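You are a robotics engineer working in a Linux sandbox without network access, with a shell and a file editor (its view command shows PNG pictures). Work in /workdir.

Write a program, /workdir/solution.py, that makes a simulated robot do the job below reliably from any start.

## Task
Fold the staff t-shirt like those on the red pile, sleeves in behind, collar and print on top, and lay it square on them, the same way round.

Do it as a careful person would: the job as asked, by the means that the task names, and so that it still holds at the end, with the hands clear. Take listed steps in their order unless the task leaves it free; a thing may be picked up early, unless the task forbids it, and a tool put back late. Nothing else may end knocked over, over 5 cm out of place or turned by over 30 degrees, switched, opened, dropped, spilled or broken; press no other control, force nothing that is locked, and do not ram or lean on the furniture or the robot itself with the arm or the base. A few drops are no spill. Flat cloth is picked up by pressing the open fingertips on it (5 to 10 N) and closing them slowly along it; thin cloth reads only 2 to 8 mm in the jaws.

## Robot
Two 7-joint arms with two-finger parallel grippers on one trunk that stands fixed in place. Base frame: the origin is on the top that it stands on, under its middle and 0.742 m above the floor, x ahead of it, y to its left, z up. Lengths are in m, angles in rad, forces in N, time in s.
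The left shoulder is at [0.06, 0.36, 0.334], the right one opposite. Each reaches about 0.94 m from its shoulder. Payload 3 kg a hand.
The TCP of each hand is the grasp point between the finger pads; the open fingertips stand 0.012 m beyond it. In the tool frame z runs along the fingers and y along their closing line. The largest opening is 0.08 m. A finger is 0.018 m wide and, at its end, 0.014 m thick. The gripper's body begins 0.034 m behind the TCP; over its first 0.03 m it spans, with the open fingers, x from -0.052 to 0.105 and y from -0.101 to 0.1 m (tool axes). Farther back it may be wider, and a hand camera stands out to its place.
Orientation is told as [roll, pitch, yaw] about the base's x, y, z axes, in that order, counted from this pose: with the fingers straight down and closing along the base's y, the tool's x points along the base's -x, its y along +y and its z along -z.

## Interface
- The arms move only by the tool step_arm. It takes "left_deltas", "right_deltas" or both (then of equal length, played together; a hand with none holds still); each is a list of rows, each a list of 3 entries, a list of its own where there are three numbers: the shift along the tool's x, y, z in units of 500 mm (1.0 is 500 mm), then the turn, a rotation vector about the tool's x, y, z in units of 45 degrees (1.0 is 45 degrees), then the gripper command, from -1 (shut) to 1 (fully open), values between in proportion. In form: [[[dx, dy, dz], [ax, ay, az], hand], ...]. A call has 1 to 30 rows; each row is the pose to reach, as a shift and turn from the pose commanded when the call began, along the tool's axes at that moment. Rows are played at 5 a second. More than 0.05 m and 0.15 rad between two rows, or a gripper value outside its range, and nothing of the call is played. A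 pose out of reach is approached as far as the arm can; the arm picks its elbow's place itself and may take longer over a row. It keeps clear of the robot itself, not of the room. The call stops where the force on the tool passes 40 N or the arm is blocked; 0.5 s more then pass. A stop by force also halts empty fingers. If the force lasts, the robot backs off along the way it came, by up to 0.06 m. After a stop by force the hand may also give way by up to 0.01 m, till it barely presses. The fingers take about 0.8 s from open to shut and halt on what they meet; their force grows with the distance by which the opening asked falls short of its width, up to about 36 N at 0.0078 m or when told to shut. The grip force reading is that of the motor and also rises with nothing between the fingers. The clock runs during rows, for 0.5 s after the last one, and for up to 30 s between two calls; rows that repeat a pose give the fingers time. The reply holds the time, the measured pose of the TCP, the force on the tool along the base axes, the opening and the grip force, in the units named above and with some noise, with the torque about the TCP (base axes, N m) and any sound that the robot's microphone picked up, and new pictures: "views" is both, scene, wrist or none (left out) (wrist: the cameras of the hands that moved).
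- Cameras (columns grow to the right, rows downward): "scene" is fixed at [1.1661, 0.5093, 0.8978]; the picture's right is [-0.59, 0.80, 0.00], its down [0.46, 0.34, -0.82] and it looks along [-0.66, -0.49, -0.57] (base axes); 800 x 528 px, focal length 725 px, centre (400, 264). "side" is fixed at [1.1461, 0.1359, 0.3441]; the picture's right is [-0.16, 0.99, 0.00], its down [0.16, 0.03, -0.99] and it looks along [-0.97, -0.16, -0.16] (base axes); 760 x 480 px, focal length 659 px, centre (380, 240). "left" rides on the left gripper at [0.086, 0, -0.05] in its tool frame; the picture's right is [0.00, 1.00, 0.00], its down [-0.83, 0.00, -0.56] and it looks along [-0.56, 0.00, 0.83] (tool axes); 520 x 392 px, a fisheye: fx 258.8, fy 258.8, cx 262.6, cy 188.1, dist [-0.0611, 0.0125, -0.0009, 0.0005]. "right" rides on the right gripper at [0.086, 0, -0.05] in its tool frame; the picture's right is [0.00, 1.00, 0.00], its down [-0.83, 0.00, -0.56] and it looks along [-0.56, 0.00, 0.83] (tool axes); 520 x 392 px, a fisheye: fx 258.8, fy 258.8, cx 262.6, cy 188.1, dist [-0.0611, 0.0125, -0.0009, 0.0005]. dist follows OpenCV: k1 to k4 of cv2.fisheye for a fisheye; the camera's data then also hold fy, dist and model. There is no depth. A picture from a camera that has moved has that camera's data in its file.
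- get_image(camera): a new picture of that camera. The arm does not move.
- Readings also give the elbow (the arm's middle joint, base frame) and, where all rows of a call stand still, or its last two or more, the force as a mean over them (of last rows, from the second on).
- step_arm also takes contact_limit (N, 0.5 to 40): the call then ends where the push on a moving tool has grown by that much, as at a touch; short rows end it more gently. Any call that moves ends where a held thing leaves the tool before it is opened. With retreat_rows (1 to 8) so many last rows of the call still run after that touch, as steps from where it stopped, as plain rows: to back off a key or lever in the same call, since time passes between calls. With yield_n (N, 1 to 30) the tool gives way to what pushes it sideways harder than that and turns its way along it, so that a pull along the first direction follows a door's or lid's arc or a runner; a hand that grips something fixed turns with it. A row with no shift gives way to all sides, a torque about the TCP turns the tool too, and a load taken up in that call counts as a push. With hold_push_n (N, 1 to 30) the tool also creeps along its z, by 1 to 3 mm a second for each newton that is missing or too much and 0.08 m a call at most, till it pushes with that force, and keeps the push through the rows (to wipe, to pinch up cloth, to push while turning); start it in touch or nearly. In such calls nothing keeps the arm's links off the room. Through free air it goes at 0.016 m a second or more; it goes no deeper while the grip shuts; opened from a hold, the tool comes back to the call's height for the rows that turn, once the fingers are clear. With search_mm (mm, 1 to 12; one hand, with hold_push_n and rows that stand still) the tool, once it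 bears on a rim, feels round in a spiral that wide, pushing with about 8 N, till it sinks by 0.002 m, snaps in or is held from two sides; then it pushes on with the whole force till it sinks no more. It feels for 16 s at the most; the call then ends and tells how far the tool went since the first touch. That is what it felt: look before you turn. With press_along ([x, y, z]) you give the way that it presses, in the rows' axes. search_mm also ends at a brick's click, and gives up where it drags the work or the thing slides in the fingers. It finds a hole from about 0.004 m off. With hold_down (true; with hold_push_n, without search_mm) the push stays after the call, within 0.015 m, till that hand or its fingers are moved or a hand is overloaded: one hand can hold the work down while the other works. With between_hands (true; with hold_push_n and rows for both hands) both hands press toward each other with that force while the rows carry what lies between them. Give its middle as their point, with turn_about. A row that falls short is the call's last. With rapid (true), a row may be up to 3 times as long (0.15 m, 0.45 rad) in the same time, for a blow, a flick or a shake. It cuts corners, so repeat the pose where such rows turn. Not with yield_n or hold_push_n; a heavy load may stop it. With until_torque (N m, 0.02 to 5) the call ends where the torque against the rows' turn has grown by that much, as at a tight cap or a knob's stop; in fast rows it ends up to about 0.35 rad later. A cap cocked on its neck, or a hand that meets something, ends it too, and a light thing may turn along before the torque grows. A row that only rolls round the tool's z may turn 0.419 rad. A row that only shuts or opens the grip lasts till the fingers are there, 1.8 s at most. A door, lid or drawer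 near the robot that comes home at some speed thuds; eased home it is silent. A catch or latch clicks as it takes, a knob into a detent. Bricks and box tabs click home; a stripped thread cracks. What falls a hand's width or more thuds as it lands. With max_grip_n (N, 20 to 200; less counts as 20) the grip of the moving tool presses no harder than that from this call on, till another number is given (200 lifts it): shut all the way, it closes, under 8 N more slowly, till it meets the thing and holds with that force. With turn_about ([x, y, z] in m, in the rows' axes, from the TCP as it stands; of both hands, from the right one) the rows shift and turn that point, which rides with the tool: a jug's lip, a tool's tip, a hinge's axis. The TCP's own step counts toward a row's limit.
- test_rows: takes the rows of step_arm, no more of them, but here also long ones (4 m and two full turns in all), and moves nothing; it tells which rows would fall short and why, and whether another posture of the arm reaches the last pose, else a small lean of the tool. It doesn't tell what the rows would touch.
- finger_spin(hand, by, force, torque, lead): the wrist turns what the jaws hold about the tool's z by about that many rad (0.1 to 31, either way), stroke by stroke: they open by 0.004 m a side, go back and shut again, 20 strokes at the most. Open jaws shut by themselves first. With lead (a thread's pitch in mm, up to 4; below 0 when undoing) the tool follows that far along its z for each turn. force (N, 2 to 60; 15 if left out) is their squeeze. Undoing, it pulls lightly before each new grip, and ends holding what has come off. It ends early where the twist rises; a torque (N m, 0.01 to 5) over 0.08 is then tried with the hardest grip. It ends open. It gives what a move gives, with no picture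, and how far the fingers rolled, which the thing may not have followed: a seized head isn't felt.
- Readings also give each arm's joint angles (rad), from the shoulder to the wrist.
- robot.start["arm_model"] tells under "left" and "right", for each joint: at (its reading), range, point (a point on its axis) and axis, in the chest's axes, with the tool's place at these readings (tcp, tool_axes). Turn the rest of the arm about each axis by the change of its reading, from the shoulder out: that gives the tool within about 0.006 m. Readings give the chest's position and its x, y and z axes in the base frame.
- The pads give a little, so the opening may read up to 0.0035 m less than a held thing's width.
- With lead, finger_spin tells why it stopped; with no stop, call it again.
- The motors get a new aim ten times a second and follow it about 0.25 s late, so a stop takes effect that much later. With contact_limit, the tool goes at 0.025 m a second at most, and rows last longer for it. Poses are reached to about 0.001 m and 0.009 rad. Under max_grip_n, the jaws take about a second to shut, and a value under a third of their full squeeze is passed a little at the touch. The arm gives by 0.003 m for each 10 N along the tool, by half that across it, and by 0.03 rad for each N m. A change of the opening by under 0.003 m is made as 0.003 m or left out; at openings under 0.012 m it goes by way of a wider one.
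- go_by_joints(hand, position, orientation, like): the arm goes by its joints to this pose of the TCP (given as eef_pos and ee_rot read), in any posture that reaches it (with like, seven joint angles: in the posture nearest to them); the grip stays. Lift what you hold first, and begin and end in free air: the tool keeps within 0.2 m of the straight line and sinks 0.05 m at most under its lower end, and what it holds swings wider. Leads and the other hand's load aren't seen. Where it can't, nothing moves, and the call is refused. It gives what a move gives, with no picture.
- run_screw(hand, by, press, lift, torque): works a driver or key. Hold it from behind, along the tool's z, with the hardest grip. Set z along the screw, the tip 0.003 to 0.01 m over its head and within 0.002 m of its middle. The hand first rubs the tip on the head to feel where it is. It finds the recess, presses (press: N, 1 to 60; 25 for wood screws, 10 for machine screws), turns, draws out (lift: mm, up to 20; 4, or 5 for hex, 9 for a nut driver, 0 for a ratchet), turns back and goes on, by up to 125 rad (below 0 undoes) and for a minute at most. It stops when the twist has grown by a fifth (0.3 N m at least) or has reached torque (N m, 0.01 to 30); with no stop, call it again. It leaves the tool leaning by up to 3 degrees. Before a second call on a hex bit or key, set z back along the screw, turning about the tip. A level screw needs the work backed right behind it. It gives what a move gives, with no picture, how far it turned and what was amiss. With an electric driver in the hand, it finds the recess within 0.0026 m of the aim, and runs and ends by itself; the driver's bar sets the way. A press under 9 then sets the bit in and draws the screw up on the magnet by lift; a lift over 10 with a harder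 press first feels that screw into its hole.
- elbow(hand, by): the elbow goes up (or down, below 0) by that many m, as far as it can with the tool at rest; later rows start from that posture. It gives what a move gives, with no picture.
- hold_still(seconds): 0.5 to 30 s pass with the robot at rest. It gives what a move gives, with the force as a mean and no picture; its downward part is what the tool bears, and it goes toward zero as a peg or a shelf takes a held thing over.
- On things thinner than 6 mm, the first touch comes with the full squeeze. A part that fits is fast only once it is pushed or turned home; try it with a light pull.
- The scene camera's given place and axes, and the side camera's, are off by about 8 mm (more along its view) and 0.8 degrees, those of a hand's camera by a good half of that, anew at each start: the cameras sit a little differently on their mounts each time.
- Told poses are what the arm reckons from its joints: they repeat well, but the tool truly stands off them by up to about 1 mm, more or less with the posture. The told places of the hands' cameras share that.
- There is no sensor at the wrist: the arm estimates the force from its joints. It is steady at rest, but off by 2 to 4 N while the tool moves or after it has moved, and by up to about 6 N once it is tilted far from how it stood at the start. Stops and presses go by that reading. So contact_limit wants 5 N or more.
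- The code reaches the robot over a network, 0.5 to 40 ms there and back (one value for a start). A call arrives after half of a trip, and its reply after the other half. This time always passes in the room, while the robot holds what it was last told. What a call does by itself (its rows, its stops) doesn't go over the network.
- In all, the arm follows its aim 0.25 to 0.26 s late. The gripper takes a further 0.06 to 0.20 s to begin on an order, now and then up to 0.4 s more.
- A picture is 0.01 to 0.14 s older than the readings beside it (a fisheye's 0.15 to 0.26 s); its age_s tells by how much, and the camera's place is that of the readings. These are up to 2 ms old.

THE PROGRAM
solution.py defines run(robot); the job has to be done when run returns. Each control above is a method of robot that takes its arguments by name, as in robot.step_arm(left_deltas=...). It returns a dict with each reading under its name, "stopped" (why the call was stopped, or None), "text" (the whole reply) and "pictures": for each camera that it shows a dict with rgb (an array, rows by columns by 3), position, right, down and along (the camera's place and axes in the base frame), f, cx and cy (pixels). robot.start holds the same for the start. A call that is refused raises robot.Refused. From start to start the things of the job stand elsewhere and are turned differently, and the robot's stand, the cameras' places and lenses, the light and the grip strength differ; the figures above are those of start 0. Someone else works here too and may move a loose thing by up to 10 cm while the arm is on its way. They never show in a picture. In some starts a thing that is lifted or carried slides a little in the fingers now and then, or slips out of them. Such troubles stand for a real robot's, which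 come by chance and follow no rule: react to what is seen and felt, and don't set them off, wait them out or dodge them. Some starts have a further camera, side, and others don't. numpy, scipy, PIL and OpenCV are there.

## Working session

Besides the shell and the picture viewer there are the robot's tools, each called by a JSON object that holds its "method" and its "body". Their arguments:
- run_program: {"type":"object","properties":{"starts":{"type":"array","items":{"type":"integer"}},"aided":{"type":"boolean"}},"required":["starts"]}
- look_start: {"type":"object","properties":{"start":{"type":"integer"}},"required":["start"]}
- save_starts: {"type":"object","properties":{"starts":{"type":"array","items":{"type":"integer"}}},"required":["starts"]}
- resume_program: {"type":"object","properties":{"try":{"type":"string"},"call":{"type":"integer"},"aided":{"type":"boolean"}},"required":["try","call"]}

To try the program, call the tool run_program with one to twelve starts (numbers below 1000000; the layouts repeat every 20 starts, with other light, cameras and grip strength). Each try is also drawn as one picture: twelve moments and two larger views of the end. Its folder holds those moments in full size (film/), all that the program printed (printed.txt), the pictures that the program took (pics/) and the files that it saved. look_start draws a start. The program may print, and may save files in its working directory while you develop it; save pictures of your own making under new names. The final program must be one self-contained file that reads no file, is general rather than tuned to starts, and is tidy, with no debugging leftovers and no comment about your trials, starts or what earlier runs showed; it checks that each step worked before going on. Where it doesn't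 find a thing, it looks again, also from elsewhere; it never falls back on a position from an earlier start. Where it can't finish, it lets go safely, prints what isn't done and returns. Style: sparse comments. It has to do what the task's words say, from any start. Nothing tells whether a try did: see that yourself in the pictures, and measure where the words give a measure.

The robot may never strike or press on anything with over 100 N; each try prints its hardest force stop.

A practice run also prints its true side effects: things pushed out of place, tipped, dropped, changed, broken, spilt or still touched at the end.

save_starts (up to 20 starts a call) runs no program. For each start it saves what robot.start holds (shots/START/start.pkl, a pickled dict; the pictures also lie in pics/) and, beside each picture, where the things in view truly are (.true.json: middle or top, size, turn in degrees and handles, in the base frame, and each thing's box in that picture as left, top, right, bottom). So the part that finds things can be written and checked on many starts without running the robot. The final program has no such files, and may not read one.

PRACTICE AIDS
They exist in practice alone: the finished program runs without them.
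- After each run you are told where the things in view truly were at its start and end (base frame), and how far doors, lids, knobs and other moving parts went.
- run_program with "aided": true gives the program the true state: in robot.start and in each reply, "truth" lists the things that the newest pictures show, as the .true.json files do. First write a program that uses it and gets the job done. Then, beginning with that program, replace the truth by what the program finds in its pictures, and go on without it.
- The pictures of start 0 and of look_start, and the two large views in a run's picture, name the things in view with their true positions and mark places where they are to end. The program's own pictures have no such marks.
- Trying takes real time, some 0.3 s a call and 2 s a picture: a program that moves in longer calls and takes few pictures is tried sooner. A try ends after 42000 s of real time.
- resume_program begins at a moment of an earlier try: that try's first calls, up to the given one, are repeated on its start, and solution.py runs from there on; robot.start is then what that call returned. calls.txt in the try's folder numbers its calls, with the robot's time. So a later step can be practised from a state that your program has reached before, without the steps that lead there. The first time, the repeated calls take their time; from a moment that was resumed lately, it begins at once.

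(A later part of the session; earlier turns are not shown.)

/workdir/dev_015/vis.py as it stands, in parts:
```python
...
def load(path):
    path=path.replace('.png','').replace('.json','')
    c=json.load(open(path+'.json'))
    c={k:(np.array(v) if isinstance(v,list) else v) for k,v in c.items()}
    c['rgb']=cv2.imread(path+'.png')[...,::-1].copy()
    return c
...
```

View /workdir/v/a.jpg

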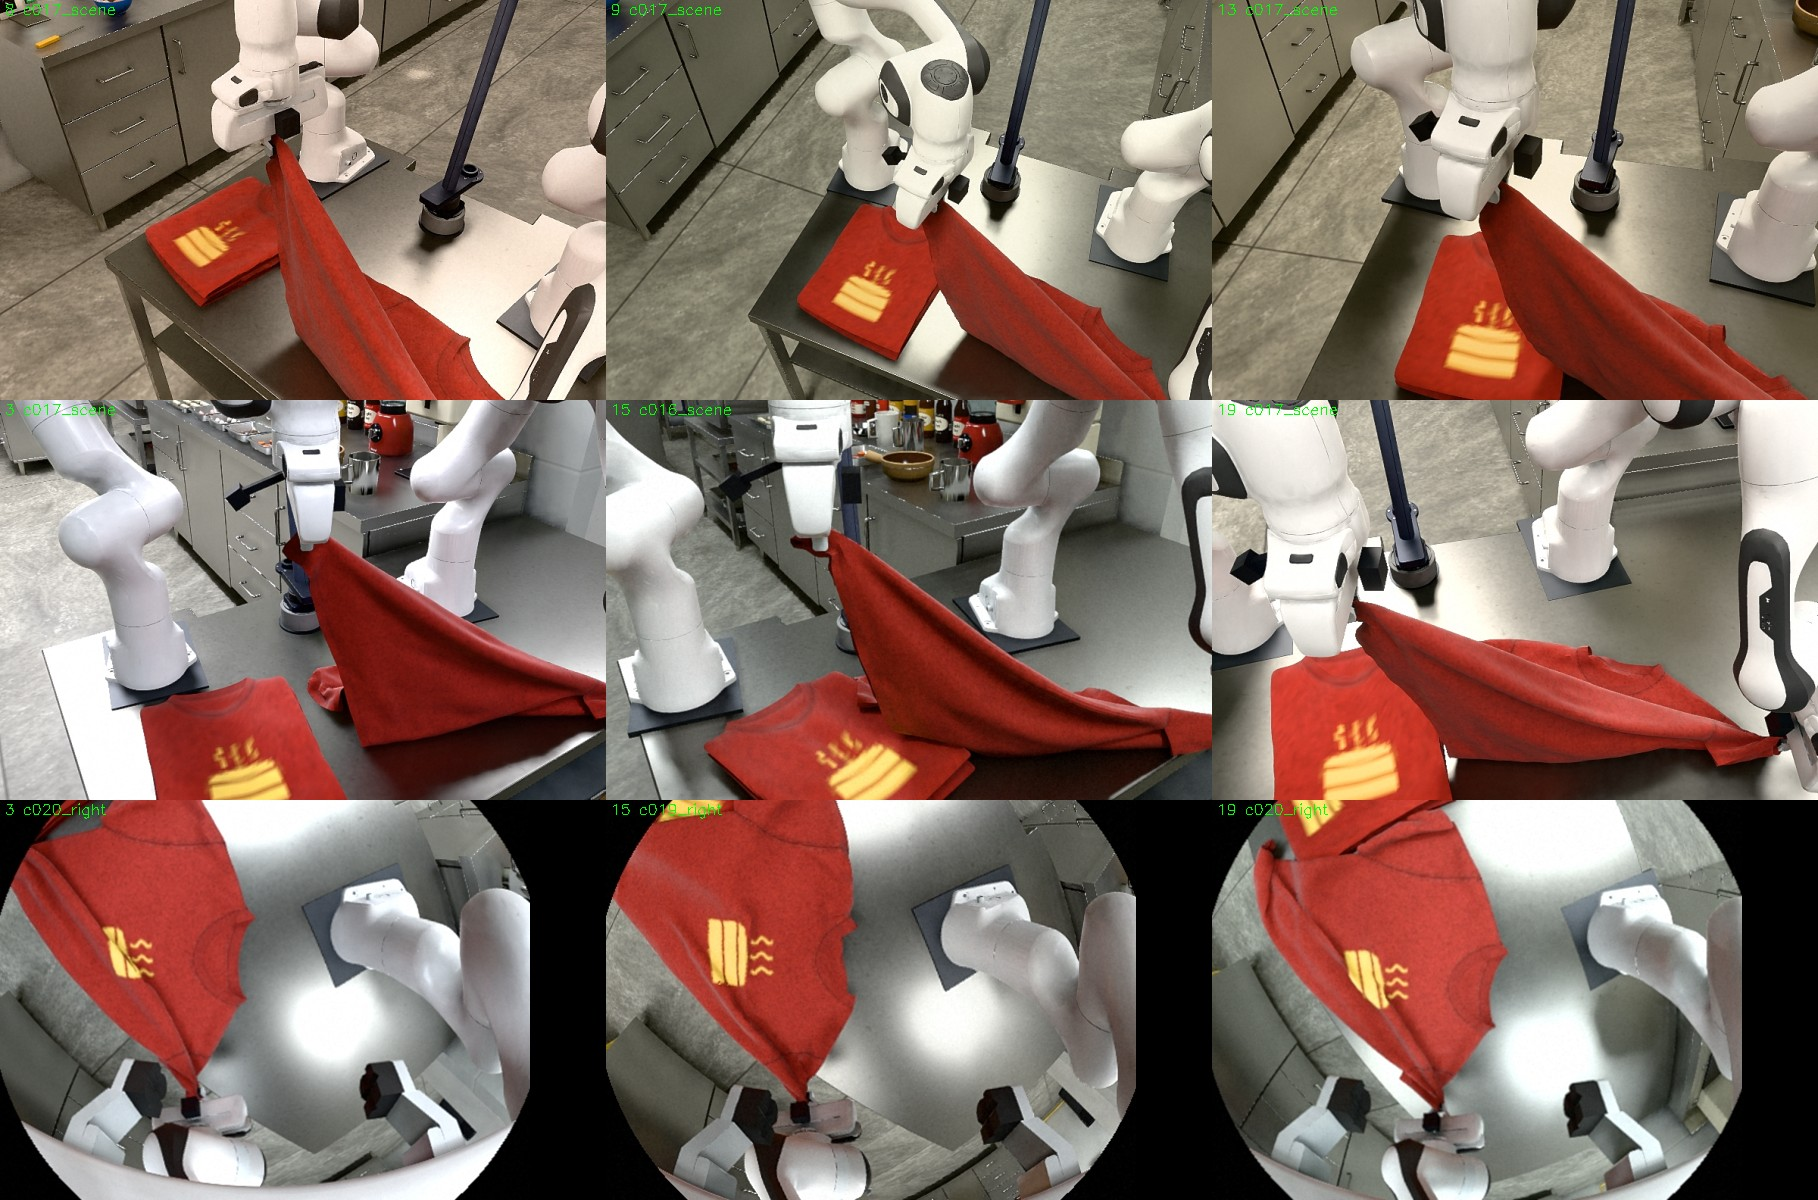

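```bash
cd /workdir && cat dev/t_plan.py; python3 - <<'E'
import pickle,json,numpy as np
L=pickle.load(open('dev/layouts.pkl','rb')); print(type(L),L[0])
T=json.load(open('shots/8/pics/000_scene.true.json')); 
for t in T['things']: print({k:v for k,v in t.items() if k in('name','centre','size','yaw')})
E
```

```text
import sys,glob,time; sys.path.insert(0,'dev')
from vis import *
exec(''.join(open(f'dev/{n}.py').read() for n in('motion','sight','plan')))
o=pickle.load(open('dev/layouts.pkl','rb')); ims=[]
for s in range(20):
    pile,br=Frame(*o[s][:2]),Frame(*o[s][2:4]); t0=time.time()
    h=halving_site(pile,br); run=spreading_site(pile,br); c=ch=0; sp=Frame(run(.013,.005),run.angle-.29); tip=o[s][4] if len(o[s])>4 else None
    print(s,np.round(h.origin[:2],2),round(np.degrees(h.angle)),round(ch,2),'crease gap',np.round(pile_gap(pile,h([.06,.31],CREASE)),2),'over',np.round(br.local(h(.345,[.146,.23]))[0],2),'spread',np.round(run.origin[:2],2),round(np.degrees(run.angle)),round(c,2))
    im=np.full((275,400,3),255,np.uint8); px=lambda p:(int((0.9-p[1])/.004),int((1.0-p[0])/.004))
    cv2.line(im,px(br(0,-.3)),px(br(0,1.3)),(0,0,0))
    cv2.fillPoly(im,[np.array([px(pile(a*.172,b*.135)) for a,b in((1,1),(1,-1),(-1,-1),(-1,1))])],(255,150,150))
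    for p,r in(((0,0),.05),((.06,.36),.08),((.06,-.36),.08)): cv2.circle(im,px(p),int(r/.004),(120,120,120),-1)
    v=[View(load(glob.glob(f'runs/00[89]_start{s}')[0]+'/c001_'+k)) for k in HANDS]; tip,out=tips(loose_cloth(v,pile))[0]; cv2.arrowedLine(im,px(tip-.06*out),px(tip),(255,0,255),2); print('     tip',tip[:2].round(2),round(length((tip-SHOULDER['left'])*LEVEL),2))
    cv2.polylines(im,[np.array([px(h(a,b)) for a,b in((0,0),(-.02,.08),(.03,.23),(.14,.35),(.25,.23),(.33,.23),(.33,-.23),(.25,-.23),(.14,-.35),(.03,-.23),(-.02,-.08))])],True,(0,0,255))
    cv2.line(im,px(h(.035,.138)),px(h(.305,.138)),(0,0,255),2)
    cv2.polylines(im,[np.array([px(sp(a,b)) for a,b in((.14,.35),(.03,.23),(-.02,.08),(0,0),(.35,0),(0,0),(-.02,-.08),(.03,-.23),(.14,-.35))])],False,(0,160,0))
    cv2.polylines(im,[np.array([px(run(*p)) for p in((-.11,-.42),(-.11,.2),(.17,.25),(.35,-.33))])],False,(0,200,200))
    cv2.putText(im,str(s),(5,20),0,0.7,(0,0,0),2); ims.append(im)
cv2.imwrite('v/a.jpg',grid(ims,5)[...,::-1],[1,90])
<class 'dict'> (array([ 0.40123845, -0.14306683, -0.005     ]), np.float64(0.3065972950002638), array([ 0.65004687, -0.08072404, -0.005     ]), np.float64(0.24551077118046225), (array([0.5075, 0.1525, 0.    ]), array([ 0.91600004, -0.40117818,  0.        ])))
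{'name': 'staff t-shirt', 'centre': [0.376, 0.064, 0.035]}
{'name': 'folded staff t-shirt', 'centre': [0.399, -0.299, 0.021], 'size': [0.286, 0.372, 0.02], 'yaw': 89.0}
{'name': 'folded staff t-shirt', 'centre': [0.404, -0.293, 0.001], 'size': [0.286, 0.372, 0.02], 'yaw': 87.0}
```

```bash
cd /workdir && sed -i "s/'spread',np.round(run.origin\[:2\],2),round(np.degrees(run.angle)),round(c,2))/'spread',np.round(run.origin[:2],2),round(np.degrees(run.angle)),'edge',np.round(br.local(run([.17,.17,.29,.39],[.25,-.48,-.42,-.43]))[0],2))/; s/; print('     tip'.*//" dev/t_plan.py && python3 dev/t_plan.py
```

```text
0 [ 0.22 -0.04] 15 0 crease gap [0.16 0.15] over [-0.06 -0.07] spread [0.3  0.29] -15 edge [ 0.02 -0.33 -0.2  -0.12]
1 [0.21 0.06] 0 0 crease gap [0.24 0.28] over [-0.02 -0.02] spread [0.31 0.31] -15 edge [-0.02 -0.24 -0.11 -0.01]
2 [ 0.29 -0.25] 45 0 crease gap [0.22 0.15] over [-0.03 -0.02] spread [ 0.29 -0.1 ] 10 edge [ 0.02 -0.44 -0.31 -0.24]
3 [ 0.22 -0.1 ] 25 0 crease gap [0.19 0.3 ] over [-0.1  -0.12] spread [0.3  0.29] -15 edge [ 0.01 -0.29 -0.15 -0.07]
4 [ 0.27 -0.27] 40 0 crease gap [0.2  0.15] over [-0.02 -0.02] spread [ 0.28 -0.08] 10 edge [ 0.05 -0.38 -0.25 -0.18]
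5 [ 0.26 -0.22] 30 0 crease gap [0.3  0.25] over [-0.04 -0.02] spread [ 0.31 -0.1 ] 15 edge [-0.02 -0.36 -0.23 -0.15]
6 [ 0.22 -0.05] 15 0 crease gap [0.16 0.18] over [-0.05 -0.05] spread [0.3  0.28] -15 edge [ 0.03 -0.31 -0.17 -0.09]
7 [ 0.24 -0.19] 25 0 crease gap [0.31 0.16] over [-0.04 -0.01] spread [ 0.31 -0.09] 15 edge [-0.02 -0.41 -0.27 -0.19]
8 [ 0.21 -0.08] 25 0 crease gap [0.24 0.36] over [-0.12 -0.14] spread [0.31 0.33] -10 edge [-0.01 -0.23 -0.1  -0.  ]
9 [0.23 0.16] -5 0 crease gap [0.36 0.38] over [-0.02 -0.01] spread [0.34 0.34] -15 edge [-0.05 -0.19 -0.06  0.04]
10 [ 0.31 -0.23] 50 0 crease gap [0.24 0.27] over [-0.02 -0.02] spread [ 0.28 -0.05] 15 edge [ 0.04 -0.38 -0.25 -0.17]
11 [ 0.27 -0.03] 15 0 crease gap [0.17 0.17] over [-0.02 -0.02] spread [0.3  0.29] -15 edge [ 0.02 -0.34 -0.21 -0.12]
12 [ 0.31 -0.25] 50 0 crease gap [0.2  0.13] over [-0.07 -0.07] spread [ 0.29 -0.1 ] 10 edge [-0.02 -0.54 -0.41 -0.35]
13 [0.22 0.03] 5 0 crease gap [0.16 0.15] over [-0.02 -0.01] spread [0.3  0.34] -5 edge [-0.02 -0.2  -0.07  0.03]
14 [ 0.24 -0.2 ] 25 0 crease gap [0.23 0.1 ] over [-0.04 -0.01] spread [ 0.27 -0.04] 15 edge [-0.01 -0.35 -0.22 -0.14]
15 [ 0.23 -0.01] 15 0 crease gap [0.15 0.12] over [-0.02 -0.03] spread [0.3  0.29] -15 edge [ 0.04 -0.31 -0.17 -0.09]
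16 [ 0.35 -0.21] 65 0 crease gap [0.19 0.18] over [-0.06 -0.07] spread [ 0.29 -0.1 ] 10 edge [-0.02 -0.56 -0.43 -0.37]
17 [ 0.31 -0.24] 50 0 crease gap [0.22 0.27] over [-0.02 -0.02] spread [ 0.28 -0.05] 15 edge [ 0.04 -0.36 -0.23 -0.15]
18 [ 0.22 -0.1 ] 25 0 crease gap [0.33 0.28] over [-0.06 -0.05] spread [ 0.32 -0.02] 0 edge [-0.01 -0.39 -0.26 -0.18]
19 [0.28 0.18] -10 0 crease gap [0.34 0.29] over [-0.03 -0.02] spread [0.35 0.34] -15 edge [-0.11 -0.27 -0.14 -0.05]
```

View /workdir/v/a.jpg

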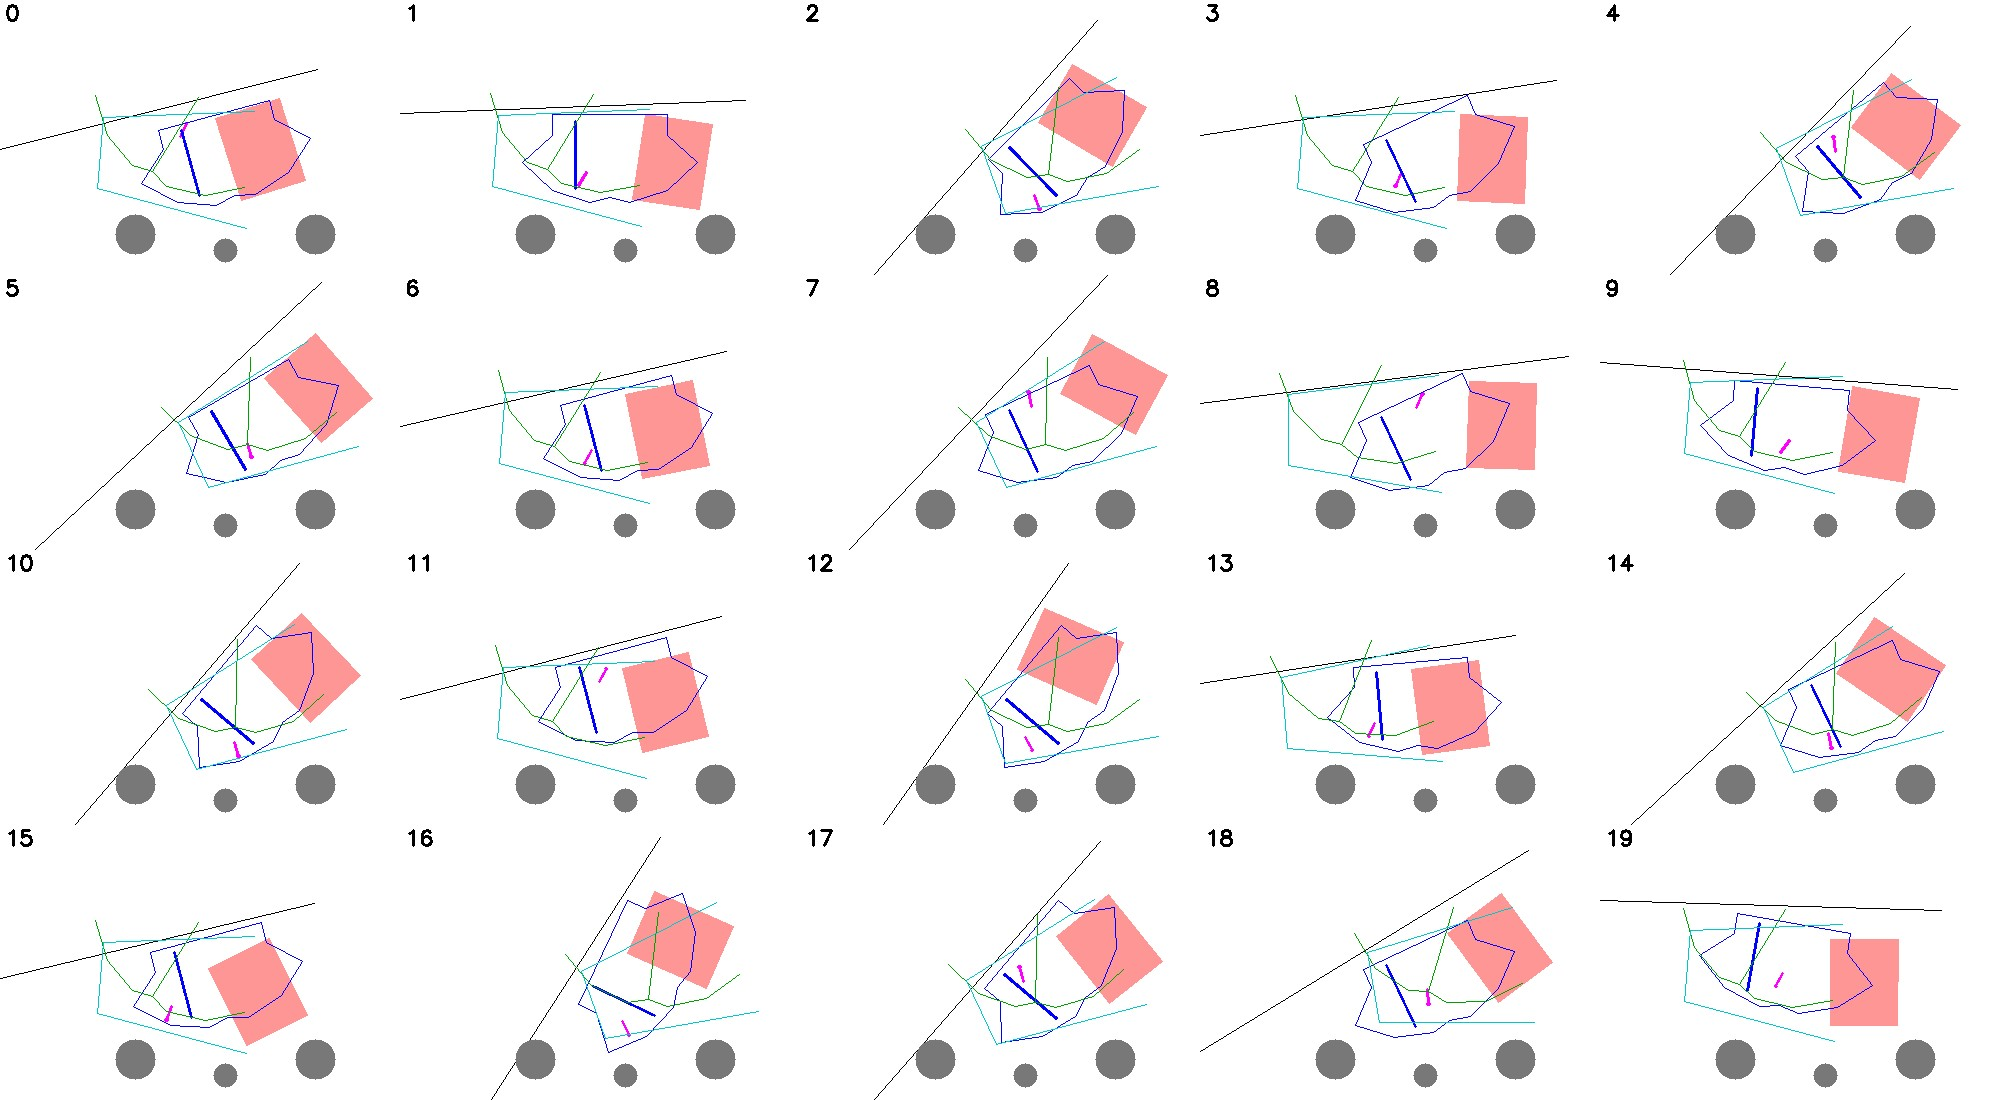

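```bash
cd /workdir && cat dev/fin.py; python3 dev/hem.py 016; python3 dev/fin.py 016 4 3 15 19 >/dev/null
```

```text
# fin.py run starts: half fold and final state, rectified, with the true pile box
import sys,re,ast; sys.path.insert(0,'dev')
from vis import *; from ortho import ortho; from pick import *
run=sys.argv[1]; ims=[]
for s in sys.argv[2:]:
    d=f'runs/{run}_start{s}'; L=open(d+'/log.txt').read()
    P=[t for t in json.load(open(f'shots/{int(s)%20}/pics/000_scene.true.json'))['things'] if t['name'].startswith('folded')][0]
    print(P); print(re.search('trim.*',L)[0][-130:])
    o,a=re.search(r'\nhalve (\[.*?\]) (\S+)',L).groups(); o=np.array(eval(o)); a=np.radians(float(a))
    f=pick(run,'look/photo',6,'right',s)[0]; print(at(f))
    ims.append(ortho(f,o+.165*np.array([np.cos(a),np.sin(a),0]),a,.01,(.25,.3),box=[(.372,.286)]))
    f=pick(run,'look/photo',-1,'right',s)[0]; print(at(f))
    for g,z in((pick(run,'look/photo',1,'right',s)[0],.035),(f,.045)): ims.append(ortho(g,P['centre'],np.radians(P['yaw']-90),z,box=[(.372,.286)]))
cv2.imwrite('v/a.jpg',grid(ims,3)[...,::-1],[1,92])
== 2 2 {'d': 0.145, 's': 0.009, 'p': 0, 'o': 0.05, 'push': 5, 'n': 1, 'cs': 0, 'beta': 1.25, 'ro': 0.05}
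  half H0(23,-29) H1(2,-19) S2(39,21) S3(-10,-23) N(5,11)
== 3 3 {'d': 0.145, 's': 0.009, 'p': 0, 'o': 0.05, 'push': 11, 'n': 1, 'cs': 0, 'beta': 1.25, 'ro': 0.05}
  hang H0(3,-26,6) H1(3,20,4) S2(-0,22,50) S3(1,-17,50) N(-2,1,64) hand ['(2,-19,66)']
  half H0(1,-24) H1(2,17) S2(12,19) S3(19,-18) N(2,1) crease] 0.318 [0.328, 0.327, 0.319] 0.2533
  end  H0(-4,5) H1(-12,12) S2(-2,-5) S3(-0,2) N(-13,0) corners (-11,-15) (19,-15) (16,13) (-12,14) top 0.085 open 0.28
== 4 4 {'d': 0.145, 's': 0.009, 'p': 0, 'o': 0.05, 'push': 8, 'n': 3, 'cs': 0, 'beta': 1.25, 'ro': 0.05}
  hang H0(9,-28,10) H1(12,16,6) S2(1,23,50) S3(1,-20,52) N(-2,1,61) hand ['(1,19,66)', '(1,-19,66)']
  half H0(5,-27) H1(8,14) S2(17,24) S3(19,-20) N(2,1) crease] 0.311 [0.347, 0.316, 0.311] 0.2408
  end  H0(-3,5) H1(-9,12) S2(-2,-3) S3(-2,4) N(-14,0) corners (-13,15) (-13,-14) (21,-12) (18,13) top 0.086 open 0.28
== 5 5 {'d': 0.145, 's': 0.015, 'p': 0, 'o': 0.05, 'push': 8, 'n': 1, 'cs': 0.004, 'beta': 1.25, 'ro': 0.05}
  half H0(19,19) H1(4,26) S2(15,26) S3(1,18) N(9,25)
== 15 15 {'d': 0.145, 's': 0.009, 'p': 0.3, 'o': 0.05, 'push': 8, 'n': 3, 'cs': 0.004, 'beta': 1.25, 'ro': 0.05}
  hang H0(3,-27,7) H1(4,21,5) S2(-1,21,50) S3(-1,-18,53) N(-4,2,59) hand ['(1,-19,66)']
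  half H0(3,-27) H1(3,15) S2(14,22) S3(15,-18) N(4,1) crease] 0.306 [0.306, 0.307, 0.306] 0.2499
  end  H0(-5,4) H1(-10,13) S2(1,-2) S3(-0,3) N(-12,0) corners (-13,13) (-12,-13) (21,-13) (17,15) top 0.072 open 0.29
== 16 16 {'d': 0.145, 's': 0.015, 'p': 0, 'o': 0.05, 'push': 11, 'n': 3, 'cs': 0.004, 'beta': 1.25, 'ro': 0.05}
  half H0(14,-26) H1(-7,-12) S2(40,15) S3(-17,-15) N(8,12)
== 17 17 {'d': 0.145, 's': 0.015, 'p': 0.3, 'o': 0.05, 'push': 5, 'n': 3, 'cs': 0, 'beta': 1.25, 'ro': 0.05}
  half H0(20,-27) H1(6,-15) S2(37,22) S3(-11,-12) N(11,15)
== 19 19 {'d': 0.145, 's': 0.015, 'p': 0, 'o': 0.05, 'push': 5, 'n': 3, 'cs': 0.004, 'beta': 1.25, 'ro': 0.05}
  hang H0(13,-23,7) H1(7,17,6) S2(-4,20,50) S3(-1,-18,52) N(-3,0,61) hand ['(1,19,67)', '(1,-19,67)']
  half H0(8,-24) H1(2,16) S2(12,22) S3(19,-19) N(3,-1) crease] 0.292 [0.283, 0.302, 0.294] 0.2214
  end  H0(20,10) H1(14,-8) S2(-2,4) S3(-1,3) N(-13,-1) corners (-10,15) (-13,-11) (25,-11) (17,14) top 0.105 open 0.31
```

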